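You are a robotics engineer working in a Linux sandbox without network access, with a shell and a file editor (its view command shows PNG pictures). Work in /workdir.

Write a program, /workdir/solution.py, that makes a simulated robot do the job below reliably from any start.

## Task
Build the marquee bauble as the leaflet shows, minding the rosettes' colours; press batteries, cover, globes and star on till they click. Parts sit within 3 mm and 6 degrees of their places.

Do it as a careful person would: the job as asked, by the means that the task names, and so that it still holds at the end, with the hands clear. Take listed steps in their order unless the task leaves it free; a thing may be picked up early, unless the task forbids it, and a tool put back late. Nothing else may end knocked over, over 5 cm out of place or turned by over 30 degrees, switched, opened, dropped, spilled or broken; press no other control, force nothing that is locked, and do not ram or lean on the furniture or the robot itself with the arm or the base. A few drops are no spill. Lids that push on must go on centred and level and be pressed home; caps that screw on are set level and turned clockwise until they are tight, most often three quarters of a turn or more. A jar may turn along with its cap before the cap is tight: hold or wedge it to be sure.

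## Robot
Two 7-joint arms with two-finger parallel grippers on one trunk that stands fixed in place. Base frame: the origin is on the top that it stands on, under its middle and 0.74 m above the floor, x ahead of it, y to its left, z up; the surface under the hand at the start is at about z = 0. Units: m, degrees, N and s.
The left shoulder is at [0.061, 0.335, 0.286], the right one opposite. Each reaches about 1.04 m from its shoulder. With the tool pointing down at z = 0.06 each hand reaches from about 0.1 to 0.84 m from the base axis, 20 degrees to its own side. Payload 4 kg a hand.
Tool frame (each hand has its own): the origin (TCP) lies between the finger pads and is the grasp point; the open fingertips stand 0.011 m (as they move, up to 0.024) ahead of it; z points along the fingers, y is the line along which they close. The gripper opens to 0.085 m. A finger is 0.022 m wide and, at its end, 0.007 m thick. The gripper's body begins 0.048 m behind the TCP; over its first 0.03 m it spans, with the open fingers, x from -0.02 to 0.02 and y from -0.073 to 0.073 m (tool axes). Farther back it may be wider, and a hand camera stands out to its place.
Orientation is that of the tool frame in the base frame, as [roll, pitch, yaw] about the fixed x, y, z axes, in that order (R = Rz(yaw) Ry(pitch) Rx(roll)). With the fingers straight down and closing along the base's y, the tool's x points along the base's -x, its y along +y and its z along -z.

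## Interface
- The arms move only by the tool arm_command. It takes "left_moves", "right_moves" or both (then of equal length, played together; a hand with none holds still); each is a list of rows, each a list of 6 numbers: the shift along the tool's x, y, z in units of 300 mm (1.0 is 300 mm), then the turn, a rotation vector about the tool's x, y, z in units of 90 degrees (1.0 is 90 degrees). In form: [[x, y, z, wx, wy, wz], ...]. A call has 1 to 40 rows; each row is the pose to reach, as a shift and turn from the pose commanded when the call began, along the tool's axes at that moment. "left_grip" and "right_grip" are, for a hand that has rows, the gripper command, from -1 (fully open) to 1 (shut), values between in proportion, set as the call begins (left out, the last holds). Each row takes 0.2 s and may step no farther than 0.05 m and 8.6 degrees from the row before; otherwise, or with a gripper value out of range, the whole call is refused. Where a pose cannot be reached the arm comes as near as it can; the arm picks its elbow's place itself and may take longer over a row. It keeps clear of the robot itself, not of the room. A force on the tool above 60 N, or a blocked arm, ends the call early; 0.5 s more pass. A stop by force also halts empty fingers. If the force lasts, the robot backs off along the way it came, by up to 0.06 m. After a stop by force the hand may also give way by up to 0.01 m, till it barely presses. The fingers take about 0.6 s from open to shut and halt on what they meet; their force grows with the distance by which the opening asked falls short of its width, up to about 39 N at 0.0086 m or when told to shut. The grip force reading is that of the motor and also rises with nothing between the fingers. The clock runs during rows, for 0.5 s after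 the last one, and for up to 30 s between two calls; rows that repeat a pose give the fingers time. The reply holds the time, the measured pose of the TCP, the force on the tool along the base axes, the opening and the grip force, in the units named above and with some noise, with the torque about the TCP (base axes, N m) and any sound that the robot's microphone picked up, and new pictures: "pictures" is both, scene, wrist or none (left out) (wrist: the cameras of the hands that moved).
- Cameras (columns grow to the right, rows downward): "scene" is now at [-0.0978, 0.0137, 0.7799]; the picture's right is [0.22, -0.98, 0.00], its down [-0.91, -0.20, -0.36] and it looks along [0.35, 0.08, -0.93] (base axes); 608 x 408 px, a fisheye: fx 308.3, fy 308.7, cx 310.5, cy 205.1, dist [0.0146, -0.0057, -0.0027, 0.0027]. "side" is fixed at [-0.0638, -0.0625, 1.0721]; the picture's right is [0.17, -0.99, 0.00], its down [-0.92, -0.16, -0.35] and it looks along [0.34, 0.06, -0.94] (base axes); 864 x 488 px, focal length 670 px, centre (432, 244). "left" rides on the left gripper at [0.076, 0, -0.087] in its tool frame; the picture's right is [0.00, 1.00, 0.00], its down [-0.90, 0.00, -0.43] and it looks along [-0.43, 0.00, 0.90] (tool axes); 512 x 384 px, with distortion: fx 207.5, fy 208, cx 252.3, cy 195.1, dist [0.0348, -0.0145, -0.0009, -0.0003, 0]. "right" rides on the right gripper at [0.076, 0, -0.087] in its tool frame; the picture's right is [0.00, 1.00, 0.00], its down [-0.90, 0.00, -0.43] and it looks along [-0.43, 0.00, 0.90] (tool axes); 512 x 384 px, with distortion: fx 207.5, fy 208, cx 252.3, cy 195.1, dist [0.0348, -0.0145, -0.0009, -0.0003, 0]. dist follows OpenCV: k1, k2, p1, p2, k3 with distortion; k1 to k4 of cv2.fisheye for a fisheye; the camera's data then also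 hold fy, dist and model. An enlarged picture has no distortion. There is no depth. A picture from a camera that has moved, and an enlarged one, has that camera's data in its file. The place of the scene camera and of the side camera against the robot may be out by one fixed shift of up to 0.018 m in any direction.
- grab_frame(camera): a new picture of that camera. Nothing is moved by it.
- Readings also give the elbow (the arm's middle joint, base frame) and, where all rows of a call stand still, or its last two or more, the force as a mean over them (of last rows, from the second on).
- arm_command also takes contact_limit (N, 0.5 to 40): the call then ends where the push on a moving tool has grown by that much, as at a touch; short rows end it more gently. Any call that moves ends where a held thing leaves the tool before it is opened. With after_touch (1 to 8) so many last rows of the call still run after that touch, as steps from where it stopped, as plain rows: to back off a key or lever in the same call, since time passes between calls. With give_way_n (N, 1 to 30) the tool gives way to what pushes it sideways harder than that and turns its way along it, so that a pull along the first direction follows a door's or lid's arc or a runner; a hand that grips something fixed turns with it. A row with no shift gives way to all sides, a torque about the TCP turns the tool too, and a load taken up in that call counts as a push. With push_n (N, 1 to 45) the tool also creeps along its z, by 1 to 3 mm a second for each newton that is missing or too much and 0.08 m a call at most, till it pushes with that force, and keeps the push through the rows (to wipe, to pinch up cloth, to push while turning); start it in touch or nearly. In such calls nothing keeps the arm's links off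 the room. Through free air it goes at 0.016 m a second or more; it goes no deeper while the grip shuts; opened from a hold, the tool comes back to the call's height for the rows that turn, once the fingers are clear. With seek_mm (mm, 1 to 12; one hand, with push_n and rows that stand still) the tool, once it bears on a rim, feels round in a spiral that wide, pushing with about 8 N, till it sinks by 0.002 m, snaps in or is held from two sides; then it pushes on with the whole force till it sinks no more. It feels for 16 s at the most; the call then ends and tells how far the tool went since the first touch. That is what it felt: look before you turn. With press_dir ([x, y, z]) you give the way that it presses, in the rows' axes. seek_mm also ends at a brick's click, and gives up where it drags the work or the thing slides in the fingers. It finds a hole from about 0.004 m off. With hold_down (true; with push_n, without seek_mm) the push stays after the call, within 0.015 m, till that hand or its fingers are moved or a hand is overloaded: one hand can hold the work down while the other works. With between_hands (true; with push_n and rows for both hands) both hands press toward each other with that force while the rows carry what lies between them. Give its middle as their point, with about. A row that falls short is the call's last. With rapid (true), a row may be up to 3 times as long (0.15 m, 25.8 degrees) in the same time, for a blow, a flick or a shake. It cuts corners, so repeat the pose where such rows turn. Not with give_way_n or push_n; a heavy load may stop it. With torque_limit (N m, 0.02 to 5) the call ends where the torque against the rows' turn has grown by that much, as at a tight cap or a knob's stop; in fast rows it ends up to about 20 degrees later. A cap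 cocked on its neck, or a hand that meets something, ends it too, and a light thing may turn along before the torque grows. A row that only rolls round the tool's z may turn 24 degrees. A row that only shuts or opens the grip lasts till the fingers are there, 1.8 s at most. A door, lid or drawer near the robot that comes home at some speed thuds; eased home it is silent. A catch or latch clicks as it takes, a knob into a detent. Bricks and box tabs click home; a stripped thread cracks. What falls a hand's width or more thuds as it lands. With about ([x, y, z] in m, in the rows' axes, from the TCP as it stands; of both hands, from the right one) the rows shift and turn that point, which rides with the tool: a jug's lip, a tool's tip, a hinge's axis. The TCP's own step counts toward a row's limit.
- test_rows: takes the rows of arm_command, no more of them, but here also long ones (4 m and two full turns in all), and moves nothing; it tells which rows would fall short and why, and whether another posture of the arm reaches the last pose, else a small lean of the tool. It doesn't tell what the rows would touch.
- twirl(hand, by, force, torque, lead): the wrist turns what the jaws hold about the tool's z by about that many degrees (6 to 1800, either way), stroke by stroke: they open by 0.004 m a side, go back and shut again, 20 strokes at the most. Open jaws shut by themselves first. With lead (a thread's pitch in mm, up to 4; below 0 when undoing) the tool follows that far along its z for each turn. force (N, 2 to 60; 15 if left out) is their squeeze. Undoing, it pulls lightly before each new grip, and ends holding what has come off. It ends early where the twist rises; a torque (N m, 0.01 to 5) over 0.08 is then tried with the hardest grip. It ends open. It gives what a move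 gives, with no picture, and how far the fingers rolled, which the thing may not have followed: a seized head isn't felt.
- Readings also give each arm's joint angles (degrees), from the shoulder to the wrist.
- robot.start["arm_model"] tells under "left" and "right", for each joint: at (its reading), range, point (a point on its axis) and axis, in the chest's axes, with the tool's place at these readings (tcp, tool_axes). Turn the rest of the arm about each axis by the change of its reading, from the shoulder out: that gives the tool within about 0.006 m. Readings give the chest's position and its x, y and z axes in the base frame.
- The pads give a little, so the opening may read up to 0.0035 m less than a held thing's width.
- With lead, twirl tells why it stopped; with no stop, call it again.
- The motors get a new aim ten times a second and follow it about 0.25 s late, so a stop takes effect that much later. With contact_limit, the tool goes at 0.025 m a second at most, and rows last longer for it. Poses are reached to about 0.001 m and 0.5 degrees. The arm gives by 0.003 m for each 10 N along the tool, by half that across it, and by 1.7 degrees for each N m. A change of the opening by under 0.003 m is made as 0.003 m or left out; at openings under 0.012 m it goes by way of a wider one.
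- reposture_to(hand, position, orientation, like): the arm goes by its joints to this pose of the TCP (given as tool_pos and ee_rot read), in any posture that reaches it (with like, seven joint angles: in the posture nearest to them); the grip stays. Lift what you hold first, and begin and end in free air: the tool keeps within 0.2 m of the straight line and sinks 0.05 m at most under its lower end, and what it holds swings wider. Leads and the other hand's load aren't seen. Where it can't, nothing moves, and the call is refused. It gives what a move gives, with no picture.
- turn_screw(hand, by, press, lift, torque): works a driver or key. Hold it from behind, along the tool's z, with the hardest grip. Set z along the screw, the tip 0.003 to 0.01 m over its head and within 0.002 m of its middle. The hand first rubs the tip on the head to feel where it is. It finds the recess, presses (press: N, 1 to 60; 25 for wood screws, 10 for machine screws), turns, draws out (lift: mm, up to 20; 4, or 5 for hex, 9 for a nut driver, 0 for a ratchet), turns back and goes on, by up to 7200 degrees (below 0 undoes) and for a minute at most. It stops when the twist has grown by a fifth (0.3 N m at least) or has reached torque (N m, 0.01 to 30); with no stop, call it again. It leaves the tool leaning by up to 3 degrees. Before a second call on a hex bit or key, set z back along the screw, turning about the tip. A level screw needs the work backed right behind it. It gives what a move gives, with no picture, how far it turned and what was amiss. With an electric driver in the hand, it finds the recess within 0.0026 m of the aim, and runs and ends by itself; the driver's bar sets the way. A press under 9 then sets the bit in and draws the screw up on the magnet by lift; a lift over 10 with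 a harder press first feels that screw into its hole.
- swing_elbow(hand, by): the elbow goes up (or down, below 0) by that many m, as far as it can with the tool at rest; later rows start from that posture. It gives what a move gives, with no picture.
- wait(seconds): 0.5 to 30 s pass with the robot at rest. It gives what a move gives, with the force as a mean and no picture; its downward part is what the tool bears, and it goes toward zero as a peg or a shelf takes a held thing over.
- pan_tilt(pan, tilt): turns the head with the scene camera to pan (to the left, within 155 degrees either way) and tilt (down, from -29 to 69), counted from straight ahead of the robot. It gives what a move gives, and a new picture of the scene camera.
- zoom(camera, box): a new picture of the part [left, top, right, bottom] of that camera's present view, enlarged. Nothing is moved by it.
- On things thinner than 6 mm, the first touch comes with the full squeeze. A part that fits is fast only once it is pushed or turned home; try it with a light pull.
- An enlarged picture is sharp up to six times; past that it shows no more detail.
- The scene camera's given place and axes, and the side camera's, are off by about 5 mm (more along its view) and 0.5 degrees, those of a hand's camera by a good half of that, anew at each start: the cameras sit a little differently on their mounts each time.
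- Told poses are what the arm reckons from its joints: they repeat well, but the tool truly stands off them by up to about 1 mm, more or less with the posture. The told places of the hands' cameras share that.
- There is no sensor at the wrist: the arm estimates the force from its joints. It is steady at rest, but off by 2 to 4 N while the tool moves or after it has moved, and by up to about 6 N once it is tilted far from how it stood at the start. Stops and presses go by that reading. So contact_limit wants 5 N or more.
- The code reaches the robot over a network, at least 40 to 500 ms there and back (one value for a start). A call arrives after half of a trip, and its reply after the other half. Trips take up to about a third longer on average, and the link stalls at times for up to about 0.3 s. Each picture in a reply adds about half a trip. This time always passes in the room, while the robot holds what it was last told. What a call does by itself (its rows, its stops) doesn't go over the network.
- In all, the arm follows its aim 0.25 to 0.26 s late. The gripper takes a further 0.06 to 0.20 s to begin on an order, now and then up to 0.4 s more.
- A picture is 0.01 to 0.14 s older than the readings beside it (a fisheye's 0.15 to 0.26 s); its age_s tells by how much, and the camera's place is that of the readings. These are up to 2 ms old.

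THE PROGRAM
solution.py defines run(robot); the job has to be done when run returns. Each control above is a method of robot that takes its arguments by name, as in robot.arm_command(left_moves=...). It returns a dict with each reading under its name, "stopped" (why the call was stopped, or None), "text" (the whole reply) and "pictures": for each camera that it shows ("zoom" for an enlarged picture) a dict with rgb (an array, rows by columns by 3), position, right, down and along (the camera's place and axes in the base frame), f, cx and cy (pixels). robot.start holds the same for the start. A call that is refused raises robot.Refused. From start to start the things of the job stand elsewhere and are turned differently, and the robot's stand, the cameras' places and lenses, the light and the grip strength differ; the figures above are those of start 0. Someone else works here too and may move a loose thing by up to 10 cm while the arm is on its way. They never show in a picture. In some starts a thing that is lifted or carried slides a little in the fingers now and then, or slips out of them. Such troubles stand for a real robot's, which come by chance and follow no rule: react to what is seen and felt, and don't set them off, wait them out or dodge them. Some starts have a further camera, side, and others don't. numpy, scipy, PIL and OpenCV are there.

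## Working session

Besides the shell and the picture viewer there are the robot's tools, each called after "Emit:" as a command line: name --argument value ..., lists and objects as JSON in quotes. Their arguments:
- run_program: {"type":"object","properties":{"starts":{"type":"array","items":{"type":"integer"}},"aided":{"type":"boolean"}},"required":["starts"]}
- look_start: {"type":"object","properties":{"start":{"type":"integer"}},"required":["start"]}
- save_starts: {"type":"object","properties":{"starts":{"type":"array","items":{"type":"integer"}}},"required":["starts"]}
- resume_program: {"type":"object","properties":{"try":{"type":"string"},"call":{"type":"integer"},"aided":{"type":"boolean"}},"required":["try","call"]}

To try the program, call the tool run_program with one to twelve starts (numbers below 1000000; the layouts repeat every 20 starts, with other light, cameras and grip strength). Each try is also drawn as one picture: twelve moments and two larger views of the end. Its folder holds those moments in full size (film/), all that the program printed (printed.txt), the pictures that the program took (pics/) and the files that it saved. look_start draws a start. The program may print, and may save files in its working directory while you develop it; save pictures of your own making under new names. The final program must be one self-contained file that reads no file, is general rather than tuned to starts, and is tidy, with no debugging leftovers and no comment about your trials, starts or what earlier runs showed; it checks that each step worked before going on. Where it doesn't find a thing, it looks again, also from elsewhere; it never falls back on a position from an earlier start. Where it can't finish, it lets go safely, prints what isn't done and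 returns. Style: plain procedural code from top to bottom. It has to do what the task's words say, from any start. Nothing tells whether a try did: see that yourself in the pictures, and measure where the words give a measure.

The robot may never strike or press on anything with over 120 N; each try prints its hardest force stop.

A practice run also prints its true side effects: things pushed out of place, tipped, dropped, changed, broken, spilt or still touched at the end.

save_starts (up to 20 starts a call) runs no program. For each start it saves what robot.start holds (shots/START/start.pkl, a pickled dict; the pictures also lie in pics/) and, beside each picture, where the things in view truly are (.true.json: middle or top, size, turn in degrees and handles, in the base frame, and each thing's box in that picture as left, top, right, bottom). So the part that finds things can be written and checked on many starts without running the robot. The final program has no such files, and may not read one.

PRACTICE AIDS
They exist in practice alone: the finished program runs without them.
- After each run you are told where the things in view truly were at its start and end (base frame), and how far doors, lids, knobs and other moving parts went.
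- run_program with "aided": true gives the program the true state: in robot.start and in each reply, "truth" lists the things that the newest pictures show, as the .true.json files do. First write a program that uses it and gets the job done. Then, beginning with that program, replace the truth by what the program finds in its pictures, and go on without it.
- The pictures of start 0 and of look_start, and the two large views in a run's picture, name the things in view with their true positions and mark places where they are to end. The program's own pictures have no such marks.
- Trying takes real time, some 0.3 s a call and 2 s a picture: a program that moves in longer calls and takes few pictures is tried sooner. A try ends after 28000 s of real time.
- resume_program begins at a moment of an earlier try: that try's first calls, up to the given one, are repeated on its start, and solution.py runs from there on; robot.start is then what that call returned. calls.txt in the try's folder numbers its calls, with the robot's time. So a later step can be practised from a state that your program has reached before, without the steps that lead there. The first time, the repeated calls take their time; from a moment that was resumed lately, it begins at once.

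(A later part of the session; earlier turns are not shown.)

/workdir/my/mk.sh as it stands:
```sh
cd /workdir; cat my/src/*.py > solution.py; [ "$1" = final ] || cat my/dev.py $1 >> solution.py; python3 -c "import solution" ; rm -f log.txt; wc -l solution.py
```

```bash
cd /workdir; cat my/src/g_search.py my/src/h_plan.py
```

```text
# ---------------------------------------------------------------- finding things in a picture

def size_of(name):
    return max(np.linalg.norm(corners, axis=1).max() for _, corners in SHAPES[name])


def resting(name, point, yaw):
    return frame(point, turn(UP * yaw) @ turn([0, RESTS[name][1], 0]))


def facing(vectors, tint):
    """Edge directions as complex numbers; for the tint "white", both ways of an edge are the same."""
    return vectors * np.exp(1j * np.angle(vectors)) if tint == "white" else vectors


def hunches(picture, name, middle, reach):
    """Rough poses within reach of the middle where the picture's edges resemble the thing's outline."""
    camera_pose, shape, cell = eye(picture), SHAPES[name], min(size_of(name) / 15, 5 * MM)
    distance = np.linalg.norm(middle - camera_pose[:3, 3])
    half, rim = int(min(reach, distance / 8) / cell) + 1, int(1.8 * size_of(name) / cell)
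    steps = np.arange(-half - rim, half + rim + 1) * cell
    grid = np.stack(np.meshgrid(steps, steps, [0.0], indexing="ij"), axis=-1)[:, :, 0]
    blur = 0.7 * cell * picture["f"] / distance
    images = {tint: cv2.GaussianBlur(tinted(picture, TINTS[tint][0]), (0, 0), blur) for tint, _ in shape}
    count, found = int(reach / (2 * half * cell) + 0.45), []
    for offset in np.ndindex(2 * count + 1, 2 * count + 1):
        centre = middle + np.append(np.array(offset) - count, 0) * 2 * half * cell
        pixels = project(picture, camera_pose, centre + grid)
        shown = np.all((pixels > 1) & (pixels < np.array(picture["rgb"].shape[1::-1]) - 2), axis=-1)
        if not shown[rim:-rim, rim:-rim].any():
            continue
        spectra = {}
        for tint, image in images.items():
            rise_x, rise_y = np.gradient(sample(image, pixels))
            slope = -(rise_x + 1j * rise_y) * shown
            spectra[tint] = np.fft.fft2(facing(slope, tint) / (np.abs(slope) + 0.012))
        yaws, scores = np.arange(0, max(RESTS[name][2], 1), 12), []
        for yaw in yaws:
            pose = resting(name, centre, yaw)
            points, normals, tints, _ = outline(picture, shape, pose, clipped=False)
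            marks = project(picture, camera_pose, apply(pose, points))
            here, on = (on_plane(picture, camera_pose, marks + part * normals[:, ::-1] * [1, -1], centre[2]) - centre
                        for part in (0, 1))
            outward = unit(on - here) @ [-1j, 1, 0]
            cells = np.round(here[:, :2] / cell).astype(int)
            total = 0
            for tint, spectrum in spectra.items():
                pattern = np.zeros(spectrum.shape, complex)
                np.add.at(pattern, tuple(cells[tints == tint].T), facing(outward[tints == tint], tint))
                total = total + spectrum * np.conj(np.fft.fft2(pattern))
            scores.append(np.fft.ifft2(total).real / len(points))
        best = np.max(scores, axis=0)
        peaks = (best == maximum_filter(best, 9)) & (best > 0.22)
        for row, column in np.argwhere(peaks[rim:-rim, rim:-rim]) + rim:
            yaw = yaws[np.argmax(np.array(scores)[:, row, column])]
            found.append((best[row, column], resting(name, centre + grid[row, column], yaw)))
    return sorted(found, key=lambda entry: -entry[0])


def looks_like(picture, name, pose):
    """Whether what lies inside the outline has the thing's colour, and for a globe its smooth brightness."""
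    ring = np.array([level(angle) for angle in range(0, 360, 10)])
    if name == "globe":
        inside = pose[:3, 3] + 8 * MM * ring @ eye(picture)[:3, :3].T
    else:
        inside = apply(pose, ring * INSIDE[name] * MM)
    pixels = project(picture, eye(picture), inside)
    rgb = np.column_stack([sample(picture["rgb"][..., number], pixels) + 12.0 for number in range(3)])
    total = rgb.sum(axis=1)
    gap = np.percentile(np.abs(rgb / total[:, None] - COLOURS[name]).max(axis=1), 70)
    if name != "globe":
        return gap < 0.11
    rough = np.median(np.abs(np.log(total / (np.roll(total, 2) + np.roll(total, -2)) * 2)))
    bright = np.median(total) / np.percentile(picture["rgb"][::8, ::8].sum(axis=2) + 36, 80)
    return gap < 0.05 and rough < 0.025 and bright > 0.68


def out_of_question(picture, name, pose):
    """Whether a sighting lies on the leaflet, or is a thing that has been built in already."""
    if "mat" not in site:
        return False
    x, y, _ = apply(np.linalg.inv(site["mat"]), pose[:3, 3]) / MM
    camera = eye(picture)[:3, 3]
    built = [(site["tray"] @ seat)[:3, 3] for other, seat in placed if other == name]
    apart = [np.linalg.norm(np.cross(point - camera, unit(pose[:3, 3] - camera))) for point in built]
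    return (x > LEAFLET_AHEAD and abs(y) < LEAFLET_HALF + 0.25 * (x - LEAFLET_AHEAD)) or min(apart + [1]) < 0.012


def sightings(picture, name, middle, reach, most):
    """The likeliest poses of such things in the picture, each with a score and the agreement of its outline."""
    found = []
    for score, pose in hunches(picture, name, middle, reach):
        if len(found) == most:
            break
        if looks_like(picture, name, pose) and not out_of_question(picture, name, pose):
            spans = (8, 5, 3, 1.5, 1) if size_of(name) > 0.04 else (4, 2.5, 1.5, 1)
            pose, quality = fit([picture], SHAPES[name], pose, SLACK[name], spans=spans)
            found.append((score * quality, quality, pose))
    return sorted(found, key=lambda entry: -entry[0])


# ---------------------------------------------------------------- planning

def obstacles():
    """What stands around, as upright prisms: outline, top, middle and radius."""
    things = [(name, site["tray"] @ seat) for name, seat in placed]
    things += [(name, pose) for name in loose for score, pose in loose[name] if score > SURE_SCORE]
    pieces = [apply(site["mat"], MAT)] + [apply(site["tray"], corners) for corners in tray_solids()] + bumps
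    pieces += [apply(pose, corners) for name, pose in things for _, corners in SHAPES[name]]
    middles = [corners[:, :2].mean(axis=0) for corners in pieces]
    return [(hull_of(corners[:, :2]), corners[:, 2].max(), middle, np.linalg.norm(corners[:, :2] - middle, axis=1).max())
            for corners, middle in zip(pieces, middles)]


@functools.cache
def hand_points(width):
    grids = []
    for corners in hand_blocks(width):
        ranges = zip(corners.min(axis=0), corners.max(axis=0))
        grids.append(np.meshgrid(*[np.linspace(low, high, int(min((high - low) / 0.007, 7)) + 2) for low, high in ranges]))
    return np.concatenate([np.stack(grid, axis=-1).reshape(-1, 3) for grid in grids])


def clearance(pose, width, around):
    """The hand's least gap to anything, in millimetres, up to ROOMY. Heights are known well, so they count fourfold."""
    points = apply(pose, hand_points(width))
    x, y, z = apply(np.linalg.inv(site["mat"]), points).T / MM
    leaflet = np.max([0.87 * (LEAFLET_AHEAD + LEAFLET_SLOPE * z - x), np.abs(y) - LEAFLET_HALF, z - LEAFLET_TOP], axis=0)
    gap = min(ROOMY, 4 * z.min(), leaflet.min() - 5, WALL_AHEAD - x.max() - 5)
    points = points[z < 70]
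    for (_, corners, _, normals), top, middle, radius in around:
        near = points[(points[:, 2] < top + ROOMY * MM / 4) & (np.hypot(*(points[:, :2] - middle).T) < radius + ROOMY * MM)]
        if len(near):
            aside = (near[:, :2] @ normals.T - (corners * normals).sum(axis=1)).max(axis=1)
            gap = min(gap, np.maximum(aside, 4 * (near[:, 2] - top)).min() / MM)
    return gap


def effort(hand, pose):
    """The cost of taking this hand to the pose: a wrist near its stop or folded back, much turning, a long way."""
    lean, angle = lean_of(-pose[:3, 2]), twist(hand, pose)
    turning = abs(angle - twist(hand, aim[hand])) + np.linalg.norm(lean - lean_of(-aim[hand][:3, 2]))
    folded = lean @ unit((SHOULDER[hand] - pose[:3, 3])[:2])
    return (max(0.0, abs(angle) - 135) / 2 + max(0.0, folded - 10) / 2 + turning / 60 + min(turning, 20) / 10
            + 10 * np.linalg.norm((pose - aim[hand])[:3, 3]) + 80 * max(0.0, -SIDE[hand] * pose[1, 3] - 0.1))


def choose(robot, options, least=4.0):
    """The best of the options (cost, hand, pose, width, ...) that is within reach and clear of things, or None."""
    around, rated = obstacles(), []
    options = [(option[0] + effort(*option[1:3]), option) for option in options if within_reach(*option[1:3])]
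    for cost, option in sorted(options, key=lambda entry: entry[0]):
        if len(rated) >= 8 and cost > rated[7][0]:
            break
        gap = clearance(option[2], option[3], around)
        if gap > least:
            rated = sorted(rated + [(cost + ROOMY - gap, option)], key=lambda entry: entry[0])
    for _, option in rated[:8]:
        hand, pose = option[1:3]
        make_room(robot, hand)
        if can_follow(robot, hand, route(hand, raised(pose)) + [pose]):
            return option
    return rated[0][1] if rated else None


def tilt_of(pose):
    return np.linalg.norm(lean_of(pose[:3, 2]))


def lies_flat(name, pose):
    return name == "globe" and tilt_of(pose) > 25


def rolled_upright(pose, up):
    """The pose rolled about its x axis till its z axis is as near to up as it gets."""
    side = unit(np.cross(up, pose[:3, 0]))
    return frame(pose[:3, 3], np.column_stack([pose[:3, 0], side, np.cross(pose[:3, 0], side)]))


def ways_to_hold_lying(pose):
    """For a globe on its side: best from its crown, so that it can be stood up; else anyhow, also end to end."""
    crown, middle = heading(pose[:3, 2]), pose[:3, 3]
    for side, spin, roll in itertools.product((0, 180, 20, -20, 160, 200), (0, -6, 6, -12, 12), range(-45, 36, 4)):
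        lean = tilt_of(pose) + roll
        cost = abs(lean - 52) / 3 if side == 0 and lean <= STANDING_LEAN else 40 + abs(roll) / 3 + abs(wrap(side, 180)) / 2
        axes = turn(pose[:3, 2] * spin) @ tool_axes(crown + side) @ turn([0, roll, 0])
        yield cost + abs(spin) / 2, axes, middle, GRIPS["globe"][1]
    for side, roll in itertools.product((90, 270, 75, 105, 255, 285), range(-45, 46, 5)):
        axes = tool_axes(crown + side) @ turn([0, roll, 0])
        yield 48 + abs(roll) / 3 + abs(wrap(side - 90, 180)) / 2, axes, middle - 0.0035 * level(crown), GLOBE_LENGTH + 1


def ways_to_hold(name, pose):
    """Costs, the tool's axes, and the points and widths at which the thing can be taken."""
    point, width, _, _, sides, most = GRIPS[name]
    spins = (0, -5, 5, -10, 10) if name == "battery" else (0,)
    copies = range(0, 360, 72) if name == "star" else (0,)
    if name == "battery":
        pose = rolled_upright(pose, UP)
    elif sides is ROUND:
        pose = frame(pose[:3, 3], leaning(lean_of(pose[:3, 2])))
    for copy, side, spin, roll in itertools.product(copies, sides, spins, range(-most, most + 1, 5)):
        base = pose @ spun(copy)
        axes = base[:3, :3] @ turn([spin, 0, 0]) @ tool_axes(side) @ turn([0, roll, 0])
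        yield abs(roll) + abs(spin) / 2, axes, apply(base, np.array(point) * MM), width


def plan_grasp(robot, name, pose):
    """The hand, the tool's pose and the opening with which to take the thing, and its width there; or None."""
    ways, depths = ways_to_hold_lying(pose) if lies_flat(name, pose) else ways_to_hold(name, pose), GRIPS[name][3]
    options = []
    for (cost, axes, point, width), depth in itertools.product(ways, depths):
        tool = frame(point - (fingertip(width * MM) - depth * MM) * axes[:, 2], axes)
        options += [(cost + 2 * (depths[0] - depth) + (14 - room) / 2, hand, tool, (width + room) * MM, width)
                    for hand in HANDS for room in (14, 7)]
    best = choose(robot, options, least=1.0)
    return best and best[1:]
```

```bash
cd /workdir; cat my/src/i_look.py; cat my/dev.py
```

```text
# ---------------------------------------------------------------- looking around

def note(name, score, pose):
    """Remembers where a thing lies, in place of what was known about that spot."""
    apart = 1.3 * size_of(name)
    others = [entry for entry in loose.get(name, []) if np.linalg.norm((entry[1] - pose)[:2, 3]) > apart]
    loose[name] = sorted(others + [(score, pose)], key=lambda entry: -entry[0])


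def note_all(name, found):
    for score, quality, pose in sorted(found, key=lambda entry: entry[0]):
        if quality > 0.35:
            note(name, score, pose)


def lying_at(name, point):
    """The point at the height that such a thing has when it lies there."""
    in_tray = "tray" in site and np.linalg.norm(point[:2] - site["tray"][:2, 3]) < 0.095 and name != "tray"
    return np.append(point[:2], (RESTS[name][0] + 14 * in_tray) * MM)


def plausible(name, pose):
    return abs(pose[2, 3] - lying_at(name, pose[:3, 3])[2]) < 0.026


def scene_pictures(robot):
    """Three overlapping views of the table with the arms out of the way, each with its middle."""
    for hand in HANDS:
        park(robot, hand)
    middles = [np.array([0.35, y, 0.0]) for y in (0.0, 0.36, -0.36)]
    corners = [(x, y, 0.01) for x in (-0.29, 0.29) for y in (-0.22, 0.22)]
    return [(zoom_on(robot, "scene", middle + corners, 0.02), middle) for middle in middles]


def free_spots(picture):
    """Places on the mat where there is nothing but mat."""
    cell = 2.0
    xs, ys = np.arange(-107, 185, cell), np.arange(-260, 260, cell)
    points = apply(site["mat"], np.stack(np.meshgrid(xs, ys, [6.0], indexing="ij"), axis=-1)[:, :, 0] * MM)
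    pixels = project(picture, eye(picture), points).astype(np.float32)
    rgb = cv2.medianBlur(cv2.remap(picture["rgb"], pixels[..., 0], pixels[..., 1], cv2.INTER_LINEAR), 3) + 12.0
    ratio = np.log(rgb / np.median(rgb, axis=(0, 1)))
    bare = (np.ptp(ratio, axis=2) < 0.2) & (np.abs(ratio.mean(axis=2) + 0.1) < 0.4)
    room = cv2.distanceTransform(np.pad(bare, 1).astype(np.uint8), cv2.DIST_L2, 5)[1:-1, 1:-1] * cell
    room += np.linspace(0, 0.01, room.size).reshape(room.shape)
    return list(points[(room == maximum_filter(room, 13)) & (room > 24)])


def survey(robot, names):
    """Notes anew where the scene camera sees these things."""
    views = scene_pictures(robot)
    site["spots"] = free_spots(views[0][0])
    for name in names:
        loose[name] = []
        most = 10 if name == "globe" else 3
        note_all(name, [entry for picture, middle in views
                        for entry in sightings(picture, name, middle + UP * RESTS[name][0] * MM, 0.3, most)])


def sweep(robot, names):
    """Looks the table over for these things with the hands' cameras."""
    for x, y in itertools.product((0.44, 0.22), (0.5, 0.3, 0.1, -0.1, -0.3, -0.5)):
        middle = np.array([x, y, 0.0])
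        options = [(np.hypot(*lean) / 3, hand, looking_at(middle, 0.28, yaw, lean), FULL_OPENING)
                   for hand in HANDS for yaw in range(0, 360, 45) for lean in ((0, 0), (20, 0))]
        best = choose(robot, options)
        if best and travel(robot, best[1], best[2], FULL_OPENING):
            picture = zoom_on(robot, best[1], middle, 0.16)
            for name in names:
                note_all(name, sightings(picture, name, lying_at(name, middle), 0.14, 4))


def refit(pictures, name, pose):
    """The best fit of the thing near the pose, from other tilts too if it fits badly."""
    best = fit(pictures, SHAPES[name], pose, SLACK[name])
    if best[1] > 0.93 or (best[1] > 0.78 and name != "globe"):
        return best
    if name == "globe":
        turns = [turn(UP * yaw) @ turn([0, tilt, 0]) for yaw in range(0, 360, 45) for tilt in (60, 100)] + [np.eye(3)]
    else:
        turns = [leaning(15 * level(angle)) @ pose[:3, :3] for angle in range(0, 360, 60)]
    for axes in turns:
        other = fit(pictures, SHAPES[name], frame(best[0][:3, 3], axes), SLACK[name], spans=(5, 3, 1.5, 0.8))
        best = other if other[1] > best[1] + 0.02 else best
    return best


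def inspect(robot, hand, name, guess, reach):
    """A close look for the thing within reach of the guess: its pose and the picture, or None.
    Others of its kind that show up are noted."""
    picture = zoom_on(robot, hand, guess[:3, 3], size_of(name) + reach)
    found = sightings(picture, name, lying_at(name, guess[:3, 3]), reach, 3)
    fits = [refit([picture], name, pose) for _, quality, pose in found if quality > 0.35]
    good = [pose for pose, quality in fits if quality > GOOD_FIT and plausible(name, pose)]
    good.sort(key=lambda pose: np.linalg.norm((pose - guess)[:2, 3]))
    for pose in good[::-1]:
        note(name, 1.0, pose)
    if not good:
        return None
    loose[name] = [entry for entry in loose[name] if entry[1] is not good[0]]
    return good[0], picture


def tray_points():
    return np.concatenate([apply(site["tray"], corners) for _, corners in SHAPES["tray"]])


def spot_tray(picture, middle, reach):
    """Finds the tray in a wide picture; False if it is not there."""
    found = [entry for entry in sightings(picture, "tray", middle, reach, 3) if entry[1] > 0.3]
    if found:
        site["tray"] = found[0][2]
    return bool(found)


def find_tray(robot):
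    """Finds the tray with the scene camera."""
    return any(spot_tray(picture, middle, 0.3) for picture, middle in scene_pictures(robot))


def look_at_tray(robot, hand, yaw, lean=(0.0, 0.0)):
    """A picture of the whole tray from above, or None."""
    make_room(robot, hand)
    if not travel(robot, hand, looking_at(apply(site["tray"], [0.02, 0, 0.025]), 0.22, yaw, lean)):
        return None
    return zoom_on(robot, hand, tray_points(), 0.01)


def sight_posts(robot, hand):
    """Finds the tray exactly by its rim, box and posts; gives the picture, or None."""
    picture = look_at_tray(robot, hand, -SIDE[hand] * 110)
    if picture is None or not spot_tray(picture, site["tray"][:3, 3], 0.12):
        return None
    tray, quality = fit([picture], SHAPES["posts"], site["tray"], SLACK["tray"], spans=(5, 3, 1.5, 0.8, 0.8))
    if quality > 0.5:
        site["tray"] = tray
    return picture


def calibrate(robot, hand):
    """Finds how this hand's camera sits, from three views of the posts."""
    lens[hand] = np.zeros(6)
    pictures = [sight_posts(robot, hand), look_at_tray(robot, hand, -SIDE[hand] * 180),
                look_at_tray(robot, hand, -SIDE[hand] * 90, 20 * level(SIDE[hand] * 80)[:2]),
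                look_at_tray(robot, hand, -SIDE[hand] * 20)]
    if None in pictures:
        return False
    site["tray"], quality = fit(pictures, SHAPES["posts"], site["tray"], SLACK["tray"] + LENS_SLACK,
                                spans=(7, 5, 3, 1.5, 0.8, 0.8))
    return quality > 0.55


def get_bearings(robot):
    """Finds the tray and calibrates the cameras on it."""
    turn_head(robot, 0, 62)
    if not find_tray(robot):
        return False
    seen = site["mat"] = site["tray"]
    if not all(calibrate(robot, hand) or calibrate(robot, hand) for hand in HANDS):
        return False
    lens["scene"] = np.append((site["tray"] - seen)[:2, 3] / MM, np.zeros(4))
    site["mat"] = site["tray"]
    return True


# ======== development logging (not part of the final program)
import pickle as _pk, time as _tm, traceback as _tb
_log=open('log.txt','w'); _P=[]; _J=[]; _F=[]; _depth=[0]; _n=[0]
np.set_printoptions(precision=1,suppress=True,linewidth=200)
def L(*a): print(f"[{_n[0]} t{latest.get('time_s',0):.0f}]"+' '*_depth[0],*a,file=_log,flush=True)
def _ps(p):
    y,l=(heading(p[:3,0]),lean_of(p[:3,2])) if p[2,2]>-0.25 else yaw_and_lean(p)
    return f"{p[:3,3]/MM}y{y:.1f}l{l}"
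def _s(x):
    if isinstance(x,np.ndarray): return _ps(x) if x.shape==(4,4) else str(x/MM)
    if isinstance(x,dict): return f"pic{x.get('id')}"
    if isinstance(x,(tuple,list)): return '('+','.join(_s(v) for v in x[:5])+')'
    if isinstance(x,float): return f'{x:.3g}'
    return str(x)
def _wrap(name,show=True,enter=False,after=None):
    f=globals()[name]
    def g(*a,**k):
        args=' '.join(_s(v) for v in a if not isinstance(v,_Robot)) if show else ''
        if enter: L(name,args); _depth[0]+=1
        t=_tm.process_time(); r=f(*a,**k); t=_tm.process_time()-t
        if enter: _depth[0]-=1
        if not (enter and r is None and name not in('close_in',)): L(name,'' if enter else args,'->',_s(r),after(*a) if after else '',f'cpu{t:.0f}' if t>2 and not enter else '')
        return r
    globals()[name]=g
class _Robot:
    def __init__(s,r): s.r=r; s.truth=None; s.start=r.start; s.Refused=r.Refused
    def __getattr__(s,k):
        def g(**a):
            _n[0]+=1; r=getattr(s.r,k)(**a)
            h='left' if 'left_moves' in a else 'right'
            if k=='test_rows' and 'fall short' in r['text']: L('  ~test_rows:',re.sub(r'would fall short: row[ ,0-9]*','',r['text'])[:90].replace('\n',' '))
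            if k=='reposture_to': L('  ~reposture')
            heard=re.search(r'heard:.*',r.get('text',''))
            if k=='arm_command' and (heard or 'push_n' in a or (r['stopped'] and 'contact_limit' not in a)):
                L('  ~',{x:a[x] for x in a if x in('push_n','seek_mm')},np.array(r[h+'_tool_pos'])/MM,'F',np.array(r[h+'_ft_force']),heard and heard.group(0)[:40],(r['stopped'] or '')[:70])
            if 'left_joint angles' in r: _J.append((_n[0],k,a,{x:r[x] for x in r if x not in('pictures','truth','text')}))
            if 'truth' in r and k=='zoom': s.truth=r['truth']
            return r
        return g
_z=zoom_on
def zoom_on(robot,*a):
    p=_z(robot,*a); p['id']=_n[0]; q={k:v for k,v in p.items() if k!='rgb'}; q['jpg']=cv2.imencode('.webp',p['rgb'],[cv2.IMWRITE_WEBP_QUALITY,97])[1]; q['lens']=dict(lens); q['truth']=getattr(robot,'truth',None); _P.append(q); return p
_f=fit
def fit(pics,shape,start,slack,*a,**k):
    r=_f(pics,shape,start,slack,*a,**k)
    if pics[-1]['camera'] in HANDS: _F.append(([p['id'] for p in pics],next((n for n in SHAPES if SHAPES[n] is shape),None) or shape,start,slack,r[0],r[1]))
    return r
def _st(robot,hand,*a): return f"at {_ps(measured(hand))} F{np.array(latest[hand+'_ft_force'])} o{opening(hand)/MM:.1f} q7 {latest[hand+'_joint angles'][6]:.0f}"
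for _k in ('build_in','pick_up','stand_up','put_down','lose','set_in','press','survey','sweep'): _wrap(_k,show=_k not in('survey',),enter=True)
_wrap('calibrate',after=lambda r,h:f"{_ps(site['tray'])} {lens.get(h)} q{_F[-1][-1]:.2f}")
_wrap('plan_grasp',show=False); _wrap('inspect',show=False); _wrap('refit',show=False,after=lambda p,*a:_s(p)); _wrap('sight_seat',show=False,after=lambda *a:f'{_ps(site["tray"])} q{max(f[-1] for f in _F[-9:] if f[0]==_F[-1][0]):.2f} pic{_F[-1][0]}')
_wrap('sight_held',after=lambda r:f"q{max(f[-1] for f in _F[-16:] if f[0]==_F[-1][0]):.2f} n{sum(f[0]==_F[-1][0] for f in _F[-16:])} in {held['pose'][:3,3]/MM} now {_ps(measured(held['hand'])@held['pose'])}")
_wrap('feel',show=False,after=lambda r,h,g,*a:f"{h[0]} err{(measured(h)-g)[:2,3]/MM} "+_st(r,h)); _wrap('lies_in',show=False,after=lambda *a:''); _wrap('read_direction',show=False,after=lambda *a:_ps(measured(held['hand'])@held['pose']))
_wrap('sight_posts',show=False,after=lambda *a:_ps(site['tray'])+f' q{_F[-1][-1]:.2f}'); _wrap('find_tray',show=False,after=lambda *a:_ps(site['tray']))
_wrap('set_grip',show=False,after=lambda r,h,w:f"ask {w/MM:.1f} o{opening(h)/MM:.1f} f{latest[h+'_grasp_force']}")
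_tr=travel
def travel(robot,hand,goal,*a):
    r=_tr(robot,hand,goal,*a)
    if not r: L('TRAVEL FAILED',hand,_ps(goal),_st(robot,hand))
    return r
_run=run
def run(robot):
    try: _run(_Robot(robot))
    except Exception: L(_tb.format_exc()); print(_tb.format_exc()[-600:])
    print(f"t={latest['time_s']:.0f} calls={_n[0]} pics={len(_P)} cpu={_tm.process_time():.0f}")
    _pk.dump(dict(pics=_P,fits=_F,calls=_J,model=robot.start.get('arm_model'),site=site,placed=placed),open('dev.pkl','wb'))
```

```bash
cd /workdir; cat my/src/j_work.py
```

```text
# ---------------------------------------------------------------- taking things

def first_view(hand, ready, width):
    """A pose beside the one from which the hand closes in, for a look from another side."""
    around = obstacles()
    for shift in ((-0.05, 0, -0.03), (0, 0.05, -0.03), (0, -0.05, -0.03), (0.04, 0, -0.04)):
        pose = raised(ready @ frame(shift))
        if within_reach(hand, pose) and clearance(pose, width, around) > 5:
            return pose
    return raised(ready)


def close_in(robot, name, pose, known):
    """Brings a hand in line with the thing, looking as it goes. Gives the grasp and the thing's pose, or None."""
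    earlier, checked = [], False
    for _ in range(7):
        plan = plan_grasp(robot, name, pose)
        if plan is None:
            return None
        hand, grasp, spread, _ = plan
        ready = grasp @ frame([0, 0, -STAND_OFF])
        distance, angle = off_by(hand, ready)
        if checked and distance < 0.02 and angle < 17:
            return plan, pose
        if distance > 0.09 or angle > 30:
            if not travel(robot, hand, raised(ready) if known else first_view(hand, ready, spread), spread):
                return None
        if known:
            if not move(robot, hand, ready, spread):
                return None
            picture = zoom_on(robot, hand, pose[:3, 3], size_of(name) + 0.012)
            seen, _ = refit(earlier + [picture], name, pose)
            if agreement(picture, SHAPES[name], seen) > GOOD_FIT and plausible(name, seen):
                earlier, pose, checked = [picture], seen, True
                continue
        found = inspect(robot, hand, name, pose, 0.04) or inspect(robot, hand, name, pose, 0.13)
        if found is None:
            return None
        pose, earlier, known, checked = found[0], [found[1]], True, False
    return None


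def holding():
    hand, squeeze = held["hand"], GRIPS[held["name"]][2]
    return latest[hand + "_grasp_force"] > 4 and -min(squeeze - 0.5, 4.5) < opening(hand) / MM - held["width"] < 3


def note_bump(hand):
    """Remembers that something lies under one of the fingertips."""
    for corners in finger_blocks(opening(hand))[::3]:
        tip = apply(measured(hand), corners)
        tip[:, 2] = tip[:, 2].min()
        bumps.append(tip)


def pick_up(robot, name, pose, known):
    """Takes the thing that lies at or near this pose and lifts it; False if that did not work."""
    bumps.clear()
    for _ in range(3):
        found = close_in(robot, name, pose, known)
        if found is None:
            return False
        (hand, grasp, spread, width), pose = found
        along, known = grasp[:3, 2], True
        move(robot, hand, shifted(grasp, -0.032 * along), spread)
        home_in(robot, hand, shifted(grasp, -0.02 * along), along)
        if feel(robot, hand, grasp) > 2.5:
            note_bump(hand)
        else:
            tool = measured(hand)
            set_grip(robot, hand, (width - GRIPS[name][2]) * MM)
            centred = shifted(np.linalg.inv(tool) @ pose, [0, -(np.linalg.inv(tool) @ grasp)[1, 3], 0])
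            held.update(name=name, hand=hand, width=width, pose=centred, origin=tool)
            if holding():
                move(robot, hand, shifted(aim[hand], UP * 0.02), step=0.01)
                rise(robot, hand)
            if holding():
                bumps.clear()
                return True
            held.clear()
            set_grip(robot, hand, spread)
        back_off(robot, hand, (grasp - measured(hand))[:3, 3] - STAND_OFF * along)
    return False


def fetch(robot, name):
    """Picks up a thing of this kind, wherever it lies; False if none can be found and taken."""
    for hand in filter(turned_over, HANDS):
        park(robot, hand)
    for search in (None, survey, sweep, survey):
        if search:
            search(robot, [name])
        for _ in range(6):
            if loose.get(name):
                score, pose = loose[name].pop(0)
                if pick_up(robot, name, pose, score > 1):
                    return True
    return False


# ---------------------------------------------------------------- putting things down

def let_go(robot, room):
    """Opens the fingers by this many millimetres and gives the pose of what they held."""
    pose = measured(held["hand"]) @ held["pose"]
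    set_grip(robot, held["hand"], (held["width"] + room) * MM)
    held.clear()
    return pose


def lose(robot):
    """Notes that the thing has slipped out, somewhere under the hand."""
    name = held["name"]
    pose = let_go(robot, 14.0)
    note(name, 0.99, resting(name, lying_at(name, pose[:3, 3]), heading(pose[:3, 0])))


def put_down(robot, tool):
    """Sets the thing in hand down with the tool at this pose, and notes it as the next one to take."""
    name, hand = held["name"], held["hand"]
    if holding() and travel(robot, hand, raised(tool)) and holding() and move(robot, hand, shifted(tool, UP * 0.014)):
        feel(robot, hand, shifted(tool, -UP * 0.0005))
    if holding():
        note(name, 2.0, let_go(robot, 16.0))
        move(robot, hand, aim[hand] @ frame([0, 0, -0.03]), step=0.015)
    else:
        lose(robot)


def stand_up(robot):
    """Stands the globe in hand on its neck on a free spot; where the grip doesn't allow it, lays it there anew."""
    hand, inside, options = held["hand"], held["pose"], []
    standing = np.linalg.norm(lean_of(-inside[:3, 2])) < STANDING_LEAN + 3 and inside[0, 2] > 0
    for spot, yaw in itertools.product(site["spots"], range(0, 360, 15)):
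        cost = 30 * np.linalg.norm(spot - site["tray"][:3, 3])
        if standing:
            tool = frame(spot + UP * 0.0195, turn(UP * yaw)) @ np.linalg.inv(inside)
        else:
            tool = frame(spot + UP * 0.0135 - tool_axes(yaw) @ inside[:3, 3], tool_axes(yaw))
            cost += abs(wrap(heading((tool @ inside)[:3, 2]) - heading(spot - SHOULDER[hand]))) / 10
        options.append((cost, hand, tool, (held["width"] + 16) * MM))
    best = choose(robot, options)
    put_down(robot, best[2] if best else held["origin"])


# ---------------------------------------------------------------- building things in

def marks_of(name, seat):
    """What shows where the seat is: shapes in the tray's frame, each with a point to look at and a margin."""
    box = (SHAPES["tray"], (BOX_AHEAD, 0), 0.07)
    if name == "star":
        return [box, ([("wood", cylinder(8.75, 21, 39))], (0, 0), 0.03)]
    if name in ("battery", "cover"):
        return [box]
    return [] if name == "insert" else [([("gold", disc(2.2, 34, seat[:2, 3] / MM))], seat[:2, 3] / MM, 0.025)]


def sight_seat(robot, seat):
    """Brings the tray's pose up to date by a close look at the seat, past the thing in hand; False if it isn't there."""
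    name, hand = held["name"], held["hand"]
    for shape, place, margin in marks_of(name, seat):
        point, tool = apply(site["tray"], np.append(place, 33) * MM), tool_for(site["tray"] @ seat)
        aside = level(yaw_and_lean(tool)[0]) * (0.065 if name == "cover" else 0.045)
        if not travel(robot, hand, raised(shifted(tool, point - (site["tray"] @ seat)[:3, 3] - aside))):
            return False
        picture = zoom_on(robot, hand, point, margin)
        picture["blinds"] += [apply(measured(hand) @ held["pose"], corners) for _, corners in SHAPES[name]]
        slack, best = (4, 4, 0.01, 0.01, 0.01, 3 if shape is SHAPES["tray"] else 0.01), (None, 0.0)
        for x, y in itertools.product((0, -5, 5), repeat=2):
            if best[1] < 0.75:
                start = shifted(site["tray"], np.array([x, y, 0]) * MM)
                best = max(best, fit([picture], shape, start, slack, spans=(3.5, 2.5, 1.5, 0.8)), key=lambda one: one[1])
        if best[1] < 0.55:
            return False
        site["tray"] = best[0]
    return True


def sight_held(robot):
    """Measures how the thing sits in the fingers; gives the picture, or None if it doesn't show."""
    name, hand = held["name"], held["hand"]
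    tool = measured(hand)
    pose = tool @ held["pose"]
    picture = zoom_on(robot, hand, pose[:3, 3], size_of(name) + 0.012)
    shape, give = (SHAPES[name][:1] + [(None, SHAPES[name][1][1])], 0.01) if name == "globe" else (SHAPES[name], 1)
    best = fit([picture], shape, pose, (1, 0.5, 1.5, 0.5 * give, give, 2 * give), tool[:3, :3])
    for down, tip in itertools.product((0, 4, 8), (0, -12, 12, -30, 30)):
        if best[1] < GOOD_FIT:
            start = nudged(pose, np.array([0, 0, down, 0, tip * give, 0]), tool[:3, :3])
            slack = (4, 0.5, 4, give, 10 * give, 6 * give)
            other = fit([picture], shape, start, slack, tool[:3, :3], spans=(6, 4, 2.5, 1.5, 0.8))
            best = other if other[1] > best[1] + 0.04 else best
    if best[1] < 0.5:
        return None
    held["pose"] = np.linalg.inv(tool) @ best[0]
    return picture


def read_direction(picture):
    """Turns the frame of the thing in hand, so that it tells where a battery's nub is or how the insert's plaid runs."""
    tool, inside = measured(held["hand"]), held["pose"]
    if held["name"] == "battery":
        inside = inside @ spun(0 if inside[0, 0] > 0 else 180)
        blue = tinted(picture, TINTS["blue"][0])
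        nub, body = (np.median(sample(blue, project(picture, eye(picture), apply(tool @ inside, points))))
                     for points in (block((24.5, 25.2), (-1, 0, 1), -1, 1), cylinder(5, 23.9, 24.2)[:, [2, 0, 1]]))
        held["pose"] = inside @ spun(0 if nub < 0.55 * body else 180)
    else:
        xs, ys = np.meshgrid(np.arange(14, 42, 0.5), np.arange(-30, 30, 0.5), indexing="ij")
        ahead = spun(heading(inside[0, :3]))
        points = apply(tool @ inside @ ahead, np.stack([xs, ys, 0 * xs], axis=-1) * MM)
        rise_x, rise_y = np.gradient(sample(tinted(picture, TINTS["light"][0]), project(picture, eye(picture), points)))
        stripes = heading(ahead[:3, 0]) + np.angle(((rise_x + 1j * rise_y) ** 4).sum(), deg=True) / 4
        held["pose"] = inside @ spun(min((0, 60, 120), key=lambda angle: abs(wrap(stripes - angle - 45, 90))))


def tool_for(goal):
    """The tool's pose that has the thing in hand at the goal."""
    inside = rolled_upright(held["pose"], -UP) if held["name"] == "battery" else held["pose"]
    return goal @ np.linalg.inv(inside)


def choose_seat(robot, seat):
    """Of the ways round in which the thing in hand fits the seat, the best for the hand; or None."""
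    name, hand = held["name"], held["hand"]
    if name in ("battery", "insert"):
        picture = sight_held(robot)
        if picture is None:
            return None
        read_direction(picture)
    seats = [seat @ spun(yaw) for yaw in range(0, 360, SEATS[name][3])]
    options = [(0, hand, tool_for(site["tray"] @ one), (held["width"] + 6) * MM, one) for one in seats]
    best = choose(robot, options, least=-100)
    return best and best[4]


def lower_into(robot, seat, offset):
    """Lowers the thing in hand into the seat: True once it rests there, False if it is in the way, None if unseen."""
    hand, lead = held["hand"], SEATS[held["name"]][1]
    if not sight_seat(robot, seat) and not (holding() and find_tray(robot) and sight_seat(robot, seat)):
        return None
    goal = shifted(site["tray"] @ seat, offset)
    if not (travel(robot, hand, raised(tool_for(goal))) and holding()):
        return None
    move(robot, hand, shifted(tool_for(goal), UP * (lead + 16) * MM), step=0.02)
    if not holding() or sight_held(robot) is None:
        return None
    home_in(robot, hand, shifted(tool_for(goal), UP * (lead + 4) * MM), -UP)
    beyond = 1 if SEATS[held["name"]][2] is None else 6
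    if feel(robot, hand, shifted(tool_for(goal), -UP * beyond * MM), 6.0) - beyond < 0.4 * lead + 1:
        return True
    back_off(robot, hand, UP * 0.03)
    return False


def press(robot, hand, top):
    """Presses on a point with shut fingers, harder and harder; True once it has clicked."""
    before = len(clicks)
    touching = frame(top + UP * fingertip(0), tool_axes(yaw_and_lean(aim[hand])[0]))
    move(robot, hand, shifted(touching, UP * 0.018))
    set_grip(robot, hand, 0.0)
    home_in(robot, hand, shifted(touching, UP * 0.006), -UP)
    feel(robot, hand, shifted(touching, -UP * 0.01), 6.0)
    for force in (12, 20, 28, 36, 45, 45):
        if len(clicks) == before:
            play(robot, hand, [aim[hand]] * 6, push_n=force)
    back_off(robot, hand, UP * 0.04)
    return len(clicks) > before


def lies_in(robot, hand, name, seat):
    """Whether a look shows the thing lying in its seat."""
    goal = site["tray"] @ seat
    move(robot, hand, raised(shifted(aim[hand], -0.03 * aim[hand][:3, 0])), FULL_OPENING)
    pose, quality = refit([zoom_on(robot, hand, goal[:3, 3], size_of(name) + 0.012)], name, goal)
    return quality > 0.55 and abs((pose - goal)[2, 3]) < 4 * MM and tilt_of(pose) < 6 \
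        and np.linalg.norm((pose - goal)[:2, 3]) < 8 * MM


def set_in(robot, seat):
    """Puts the thing in hand into its seat; True if it is heard or seen to be home."""
    name, hand, before = held["name"], held["hand"], len(clicks)
    seat, resting_there = choose_seat(robot, seat), None
    for offset in [np.zeros(3)] + [0.9 * MM * level(angle) for angle in range(0, 360, 90)]:
        resting_there = None if seat is None else lower_into(robot, seat, offset)
        if resting_there is not False:
            break
    if not resting_there:
        put_down(robot, held["origin"])
        return False
    pose, top = let_go(robot, 5.0), SEATS[name][2]
    back_off(robot, hand, -0.022 * aim[hand][:3, 2])
    if top is None:
        home = lies_in(robot, hand, name, seat)
    else:
        home = len(clicks) > before or press(robot, hand, pose[:3, 3] + UP * top * MM)
    if home:
        placed.append((name, seat))
    else:
        note(name, 0.99, pose)
    return home


def build_in(robot, name, seat):
    """Fetches a thing of this kind and puts it into the seat; False if that can't be done."""
    for _ in range(12 if name == "globe" else 6):
        if name == "insert" and sight_posts(robot, "left") is None and find_tray(robot):
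            sight_posts(robot, "left")
        if not fetch(robot, name):
            return False
        if lies_flat(name, held["origin"] @ held["pose"]):
            stand_up(robot)
        elif set_in(robot, seat):
            return True
    return False


def leaflet_stages():
    """The leaflet's steps in their order: in each, the parts with their seats in the tray's frame."""
    rosettes = ("gold rosette", "green rosette", "red rosette") * 2
    stages = [[("battery", (BOX_AHEAD + slot, 0), -90) for slot in (12.7, -12.7)], [("cover", (BOX_AHEAD, 0), 0)],
              [("insert", (0, 0), 0)], [(name, post, 0) for name, post in zip(rosettes, POSTS)],
              [("globe", post, 0) for post in POSTS], [("star", (0, 0), 0)]]
    return [[(name, frame(np.append(place, SEATS[name][0]) * MM) @ spun(yaw)) for name, place, yaw in stage]
            for stage in stages]


def build(robot, stages):
    """Works through the stages, taking off the list what is done, till all is done or a step fails."""
    while stages:
        survey(robot, dict.fromkeys(name for stage in stages for name, _ in stage))
        while stages[0]:
            if not build_in(robot, *stages[0][0]):
                return
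            stages[0].pop(0)
        stages.pop(0)


def run(robot):
    latest.update(robot.start)
    plains.update(robot.start["pictures"])
    for hand in HANDS:
        aim[hand] = measured(hand)
    stages = leaflet_stages()
    if get_bearings(robot):
        build(robot, stages)
    for hand in HANDS:
        park(robot, hand)
    left = [name for stage in stages for name, _ in stage]
    print("Not done: " + ", ".join(left) if left else "The bauble is built.")
```

```bash
cd /workdir; sh my/mk.sh; cat my/lib.py my/sh.py my/ed.py; ls runs | tail -8
```

```text
1425 solution.py
import glob, pickle, sys
for _f in sorted(glob.glob('/workdir/my/src/*.py')): exec(compile(open(_f).read(),_f,'exec'))
np.set_printoptions(precision=2,suppress=True,linewidth=170)
S=[0,2,4,5,7,10,12,15,16,17]
def data(s):
    D=pickle.load(open(f'/workdir/runs/009_start{s}/data.pkl','rb'))
    for p in D.values():
        if isinstance(p,dict) and 'camera' in p:
            if p['camera'] in HANDS: p['blinds']=[apply(p['tool'],c) for c in finger_blocks(p['opening'])]
            else: p['blinds']=[]; p['tool']=np.eye(4)
    return D
def draw(p,shape,pose,im=None,k=1,span=2.5):
    if im is None: im=cv2.resize(p['rgb'],None,fx=k,fy=k,interpolation=cv2.INTER_CUBIC)
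    e=edges(p,shape,pose,span); px=project(p,eye(p),apply(pose,e['points']))
    for q,o,w in zip(px,e['offsets'],e['weights']):
        ok=abs(o)<max(.5*e['scale'],1) and w>.5
        cv2.circle(im,tuple(np.int32(((q+.5)*k-.5)*16)),14,(0,255,255) if ok else (255,0,255),-1,16,4)
    return im
def sheet(ims,n,out='/workdir/my/t1.png',sc=1):
    ims=[cv2.resize(i,None,fx=sc,fy=sc,interpolation=cv2.INTER_AREA) if sc!=1 else i for i in ims]
    h=max(i.shape[0] for i in ims); w=max(i.shape[1] for i in ims)
    ims=[np.pad(i,((0,h-i.shape[0]),(0,w-i.shape[1]),(0,0))) for i in ims]
    while len(ims)%n: ims.append(ims[0]*0)
    cv2.imwrite(out,np.vstack([np.hstack(ims[i:i+n]) for i in range(0,len(ims),n)])[...,::-1])
def label(im,t): cv2.putText(im,t,(3,14),0,0.5,(255,60,0),1,16); return im
def shape_fit(items,make,p0,free=(9,9,9,.01,.01,9),rounds=3,zfix=False):
    """items: (pictures,pose). Alternating joint fit of shape parameters via per-item Schur elimination."""
    p=np.array(p0,float); poses=[i[1] for i in items]
    for r in range(rounds):
        H=np.eye(len(p))*1e-3; g=np.zeros(len(p))
        for n,(pics,start) in enumerate(items):
            sh=make(p); poses[n],q=fit(pics,sh,start,free,spans=(3,1.5,.8))
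            J=[];R=[]
            for pic in pics:
                e=edges(pic,sh,poses[n],.8); cam=eye(pic); px=project(pic,cam,apply(poses[n],e['points'])); w=np.sqrt(e['weights']/(1+(e['offsets']/e['scale']/.25)**2)/max(40,len(px)))*25
                cols=[]
                for k in range(6):
                    d=np.zeros(6); d[k]=.01; cols.append(((project(pic,cam,apply(nudged(poses[n],d),e['points']))-px)*e['normals']).sum(1)/.01)
                def sd(sh):
                    hs=[hull_of(project(pic,cam,apply(poses[n],c))) for _,c in sh]
                    return np.array([(px@h[3].T-(h[1]*h[3]).sum(1)).max(1) for h in hs])
                s0=sd(sh); own=np.abs(s0).argmin(0); ar=np.arange(len(px))
                for k in range(len(p)):
                    d=p.copy(); d[k]+=.05; cols.append(-(sd(make(d))[own,ar]-s0[own,ar])/.05)
                J.append(np.array(cols).T/e['scale']*w[:,None]); R.append(e['offsets']/e['scale']*w)
            J=np.vstack(J);R=np.concatenate(R); A=J.T@J; b=J.T@R
            A[:6,:6]+=np.diag(1/np.array(free,float)**2)
            d=np.r_[(poses[n]-start)[:3,3]/MM,turn_vector(poses[n][:3,:3]@start[:3,:3].T)]; b[:6]-=d/np.array(free,float)**2
            K=A[6:,:6]@np.linalg.inv(A[:6,:6]); H+=A[6:,6:]-K@A[:6,6:]; g+=b[6:]-K@b[:6]
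        p+=np.linalg.solve(H,g); print(' params',p,'+-',np.sqrt(np.diag(np.linalg.inv(H))))
    return p,poses
_R={}
def load(run):
    if run not in _R:
        D=pickle.load(open(f'/workdir/runs/{run}/dev.pkl','rb')); D['by']={p['id']:p for p in D['pics']}; _R[run]=D
    return _R[run]
def pic(run,i):
    D=load(run); p=D['by'][i]
    if 'rgb' not in p: p['rgb']=cv2.imdecode(p['jpg'],1)
    lens.clear(); lens.update(p['lens']); return p
def show(run,i,best=True,sc=1):
    p=pic(run,i); im=p['rgb'].copy(); fs=[f for f in load(run)['fits'] if f[0][-1]==i]; t=f'{run[-2:]}:{i}'
    if fs and best:
        f=max(fs,key=lambda f:f[-1]); draw(p,SHAPES[f[1]] if isinstance(f[1],str) else f[1],f[4],im); t+=f' q{f[-1]:.2f}'
    if sc!=1: im=cv2.resize(im,None,fx=sc,fy=sc,interpolation=cv2.INTER_AREA)
    return label(im,t)
from lib import *
# sh.py cols scale run:id,id run:id ...
ims=[show(a.split(':')[0],int(i.rstrip('r')),not i.endswith('r'),float(sys.argv[2])) for a in sys.argv[3:] for i in a.split(':')[1].split(',')]
sheet(ims,int(sys.argv[1]))
import re,os
os.chdir('/workdir/my/src')
def sub(f,a,b,n=1):
    s=open(f).read(); assert s.count(a)>=1,(f,a); open(f,'w').write(s.replace(a,b) if n==0 else s.replace(a,b,n))
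def func(f,name,new):
    s=open(f).read(); m=re.search(r'^def '+name+r'\(.*?(?=^\n\n|\Z)',s,re.S|re.M); assert m,name
    open(f,'w').write(s[:m.start()]+new.strip('\n')+'\n'+s[m.end():] if new else s[:m.start()]+s[m.end()+2:])
009_start2
009_start4
009_start5
009_start7
010_start0
010_start2
011_start2
012_start2
```

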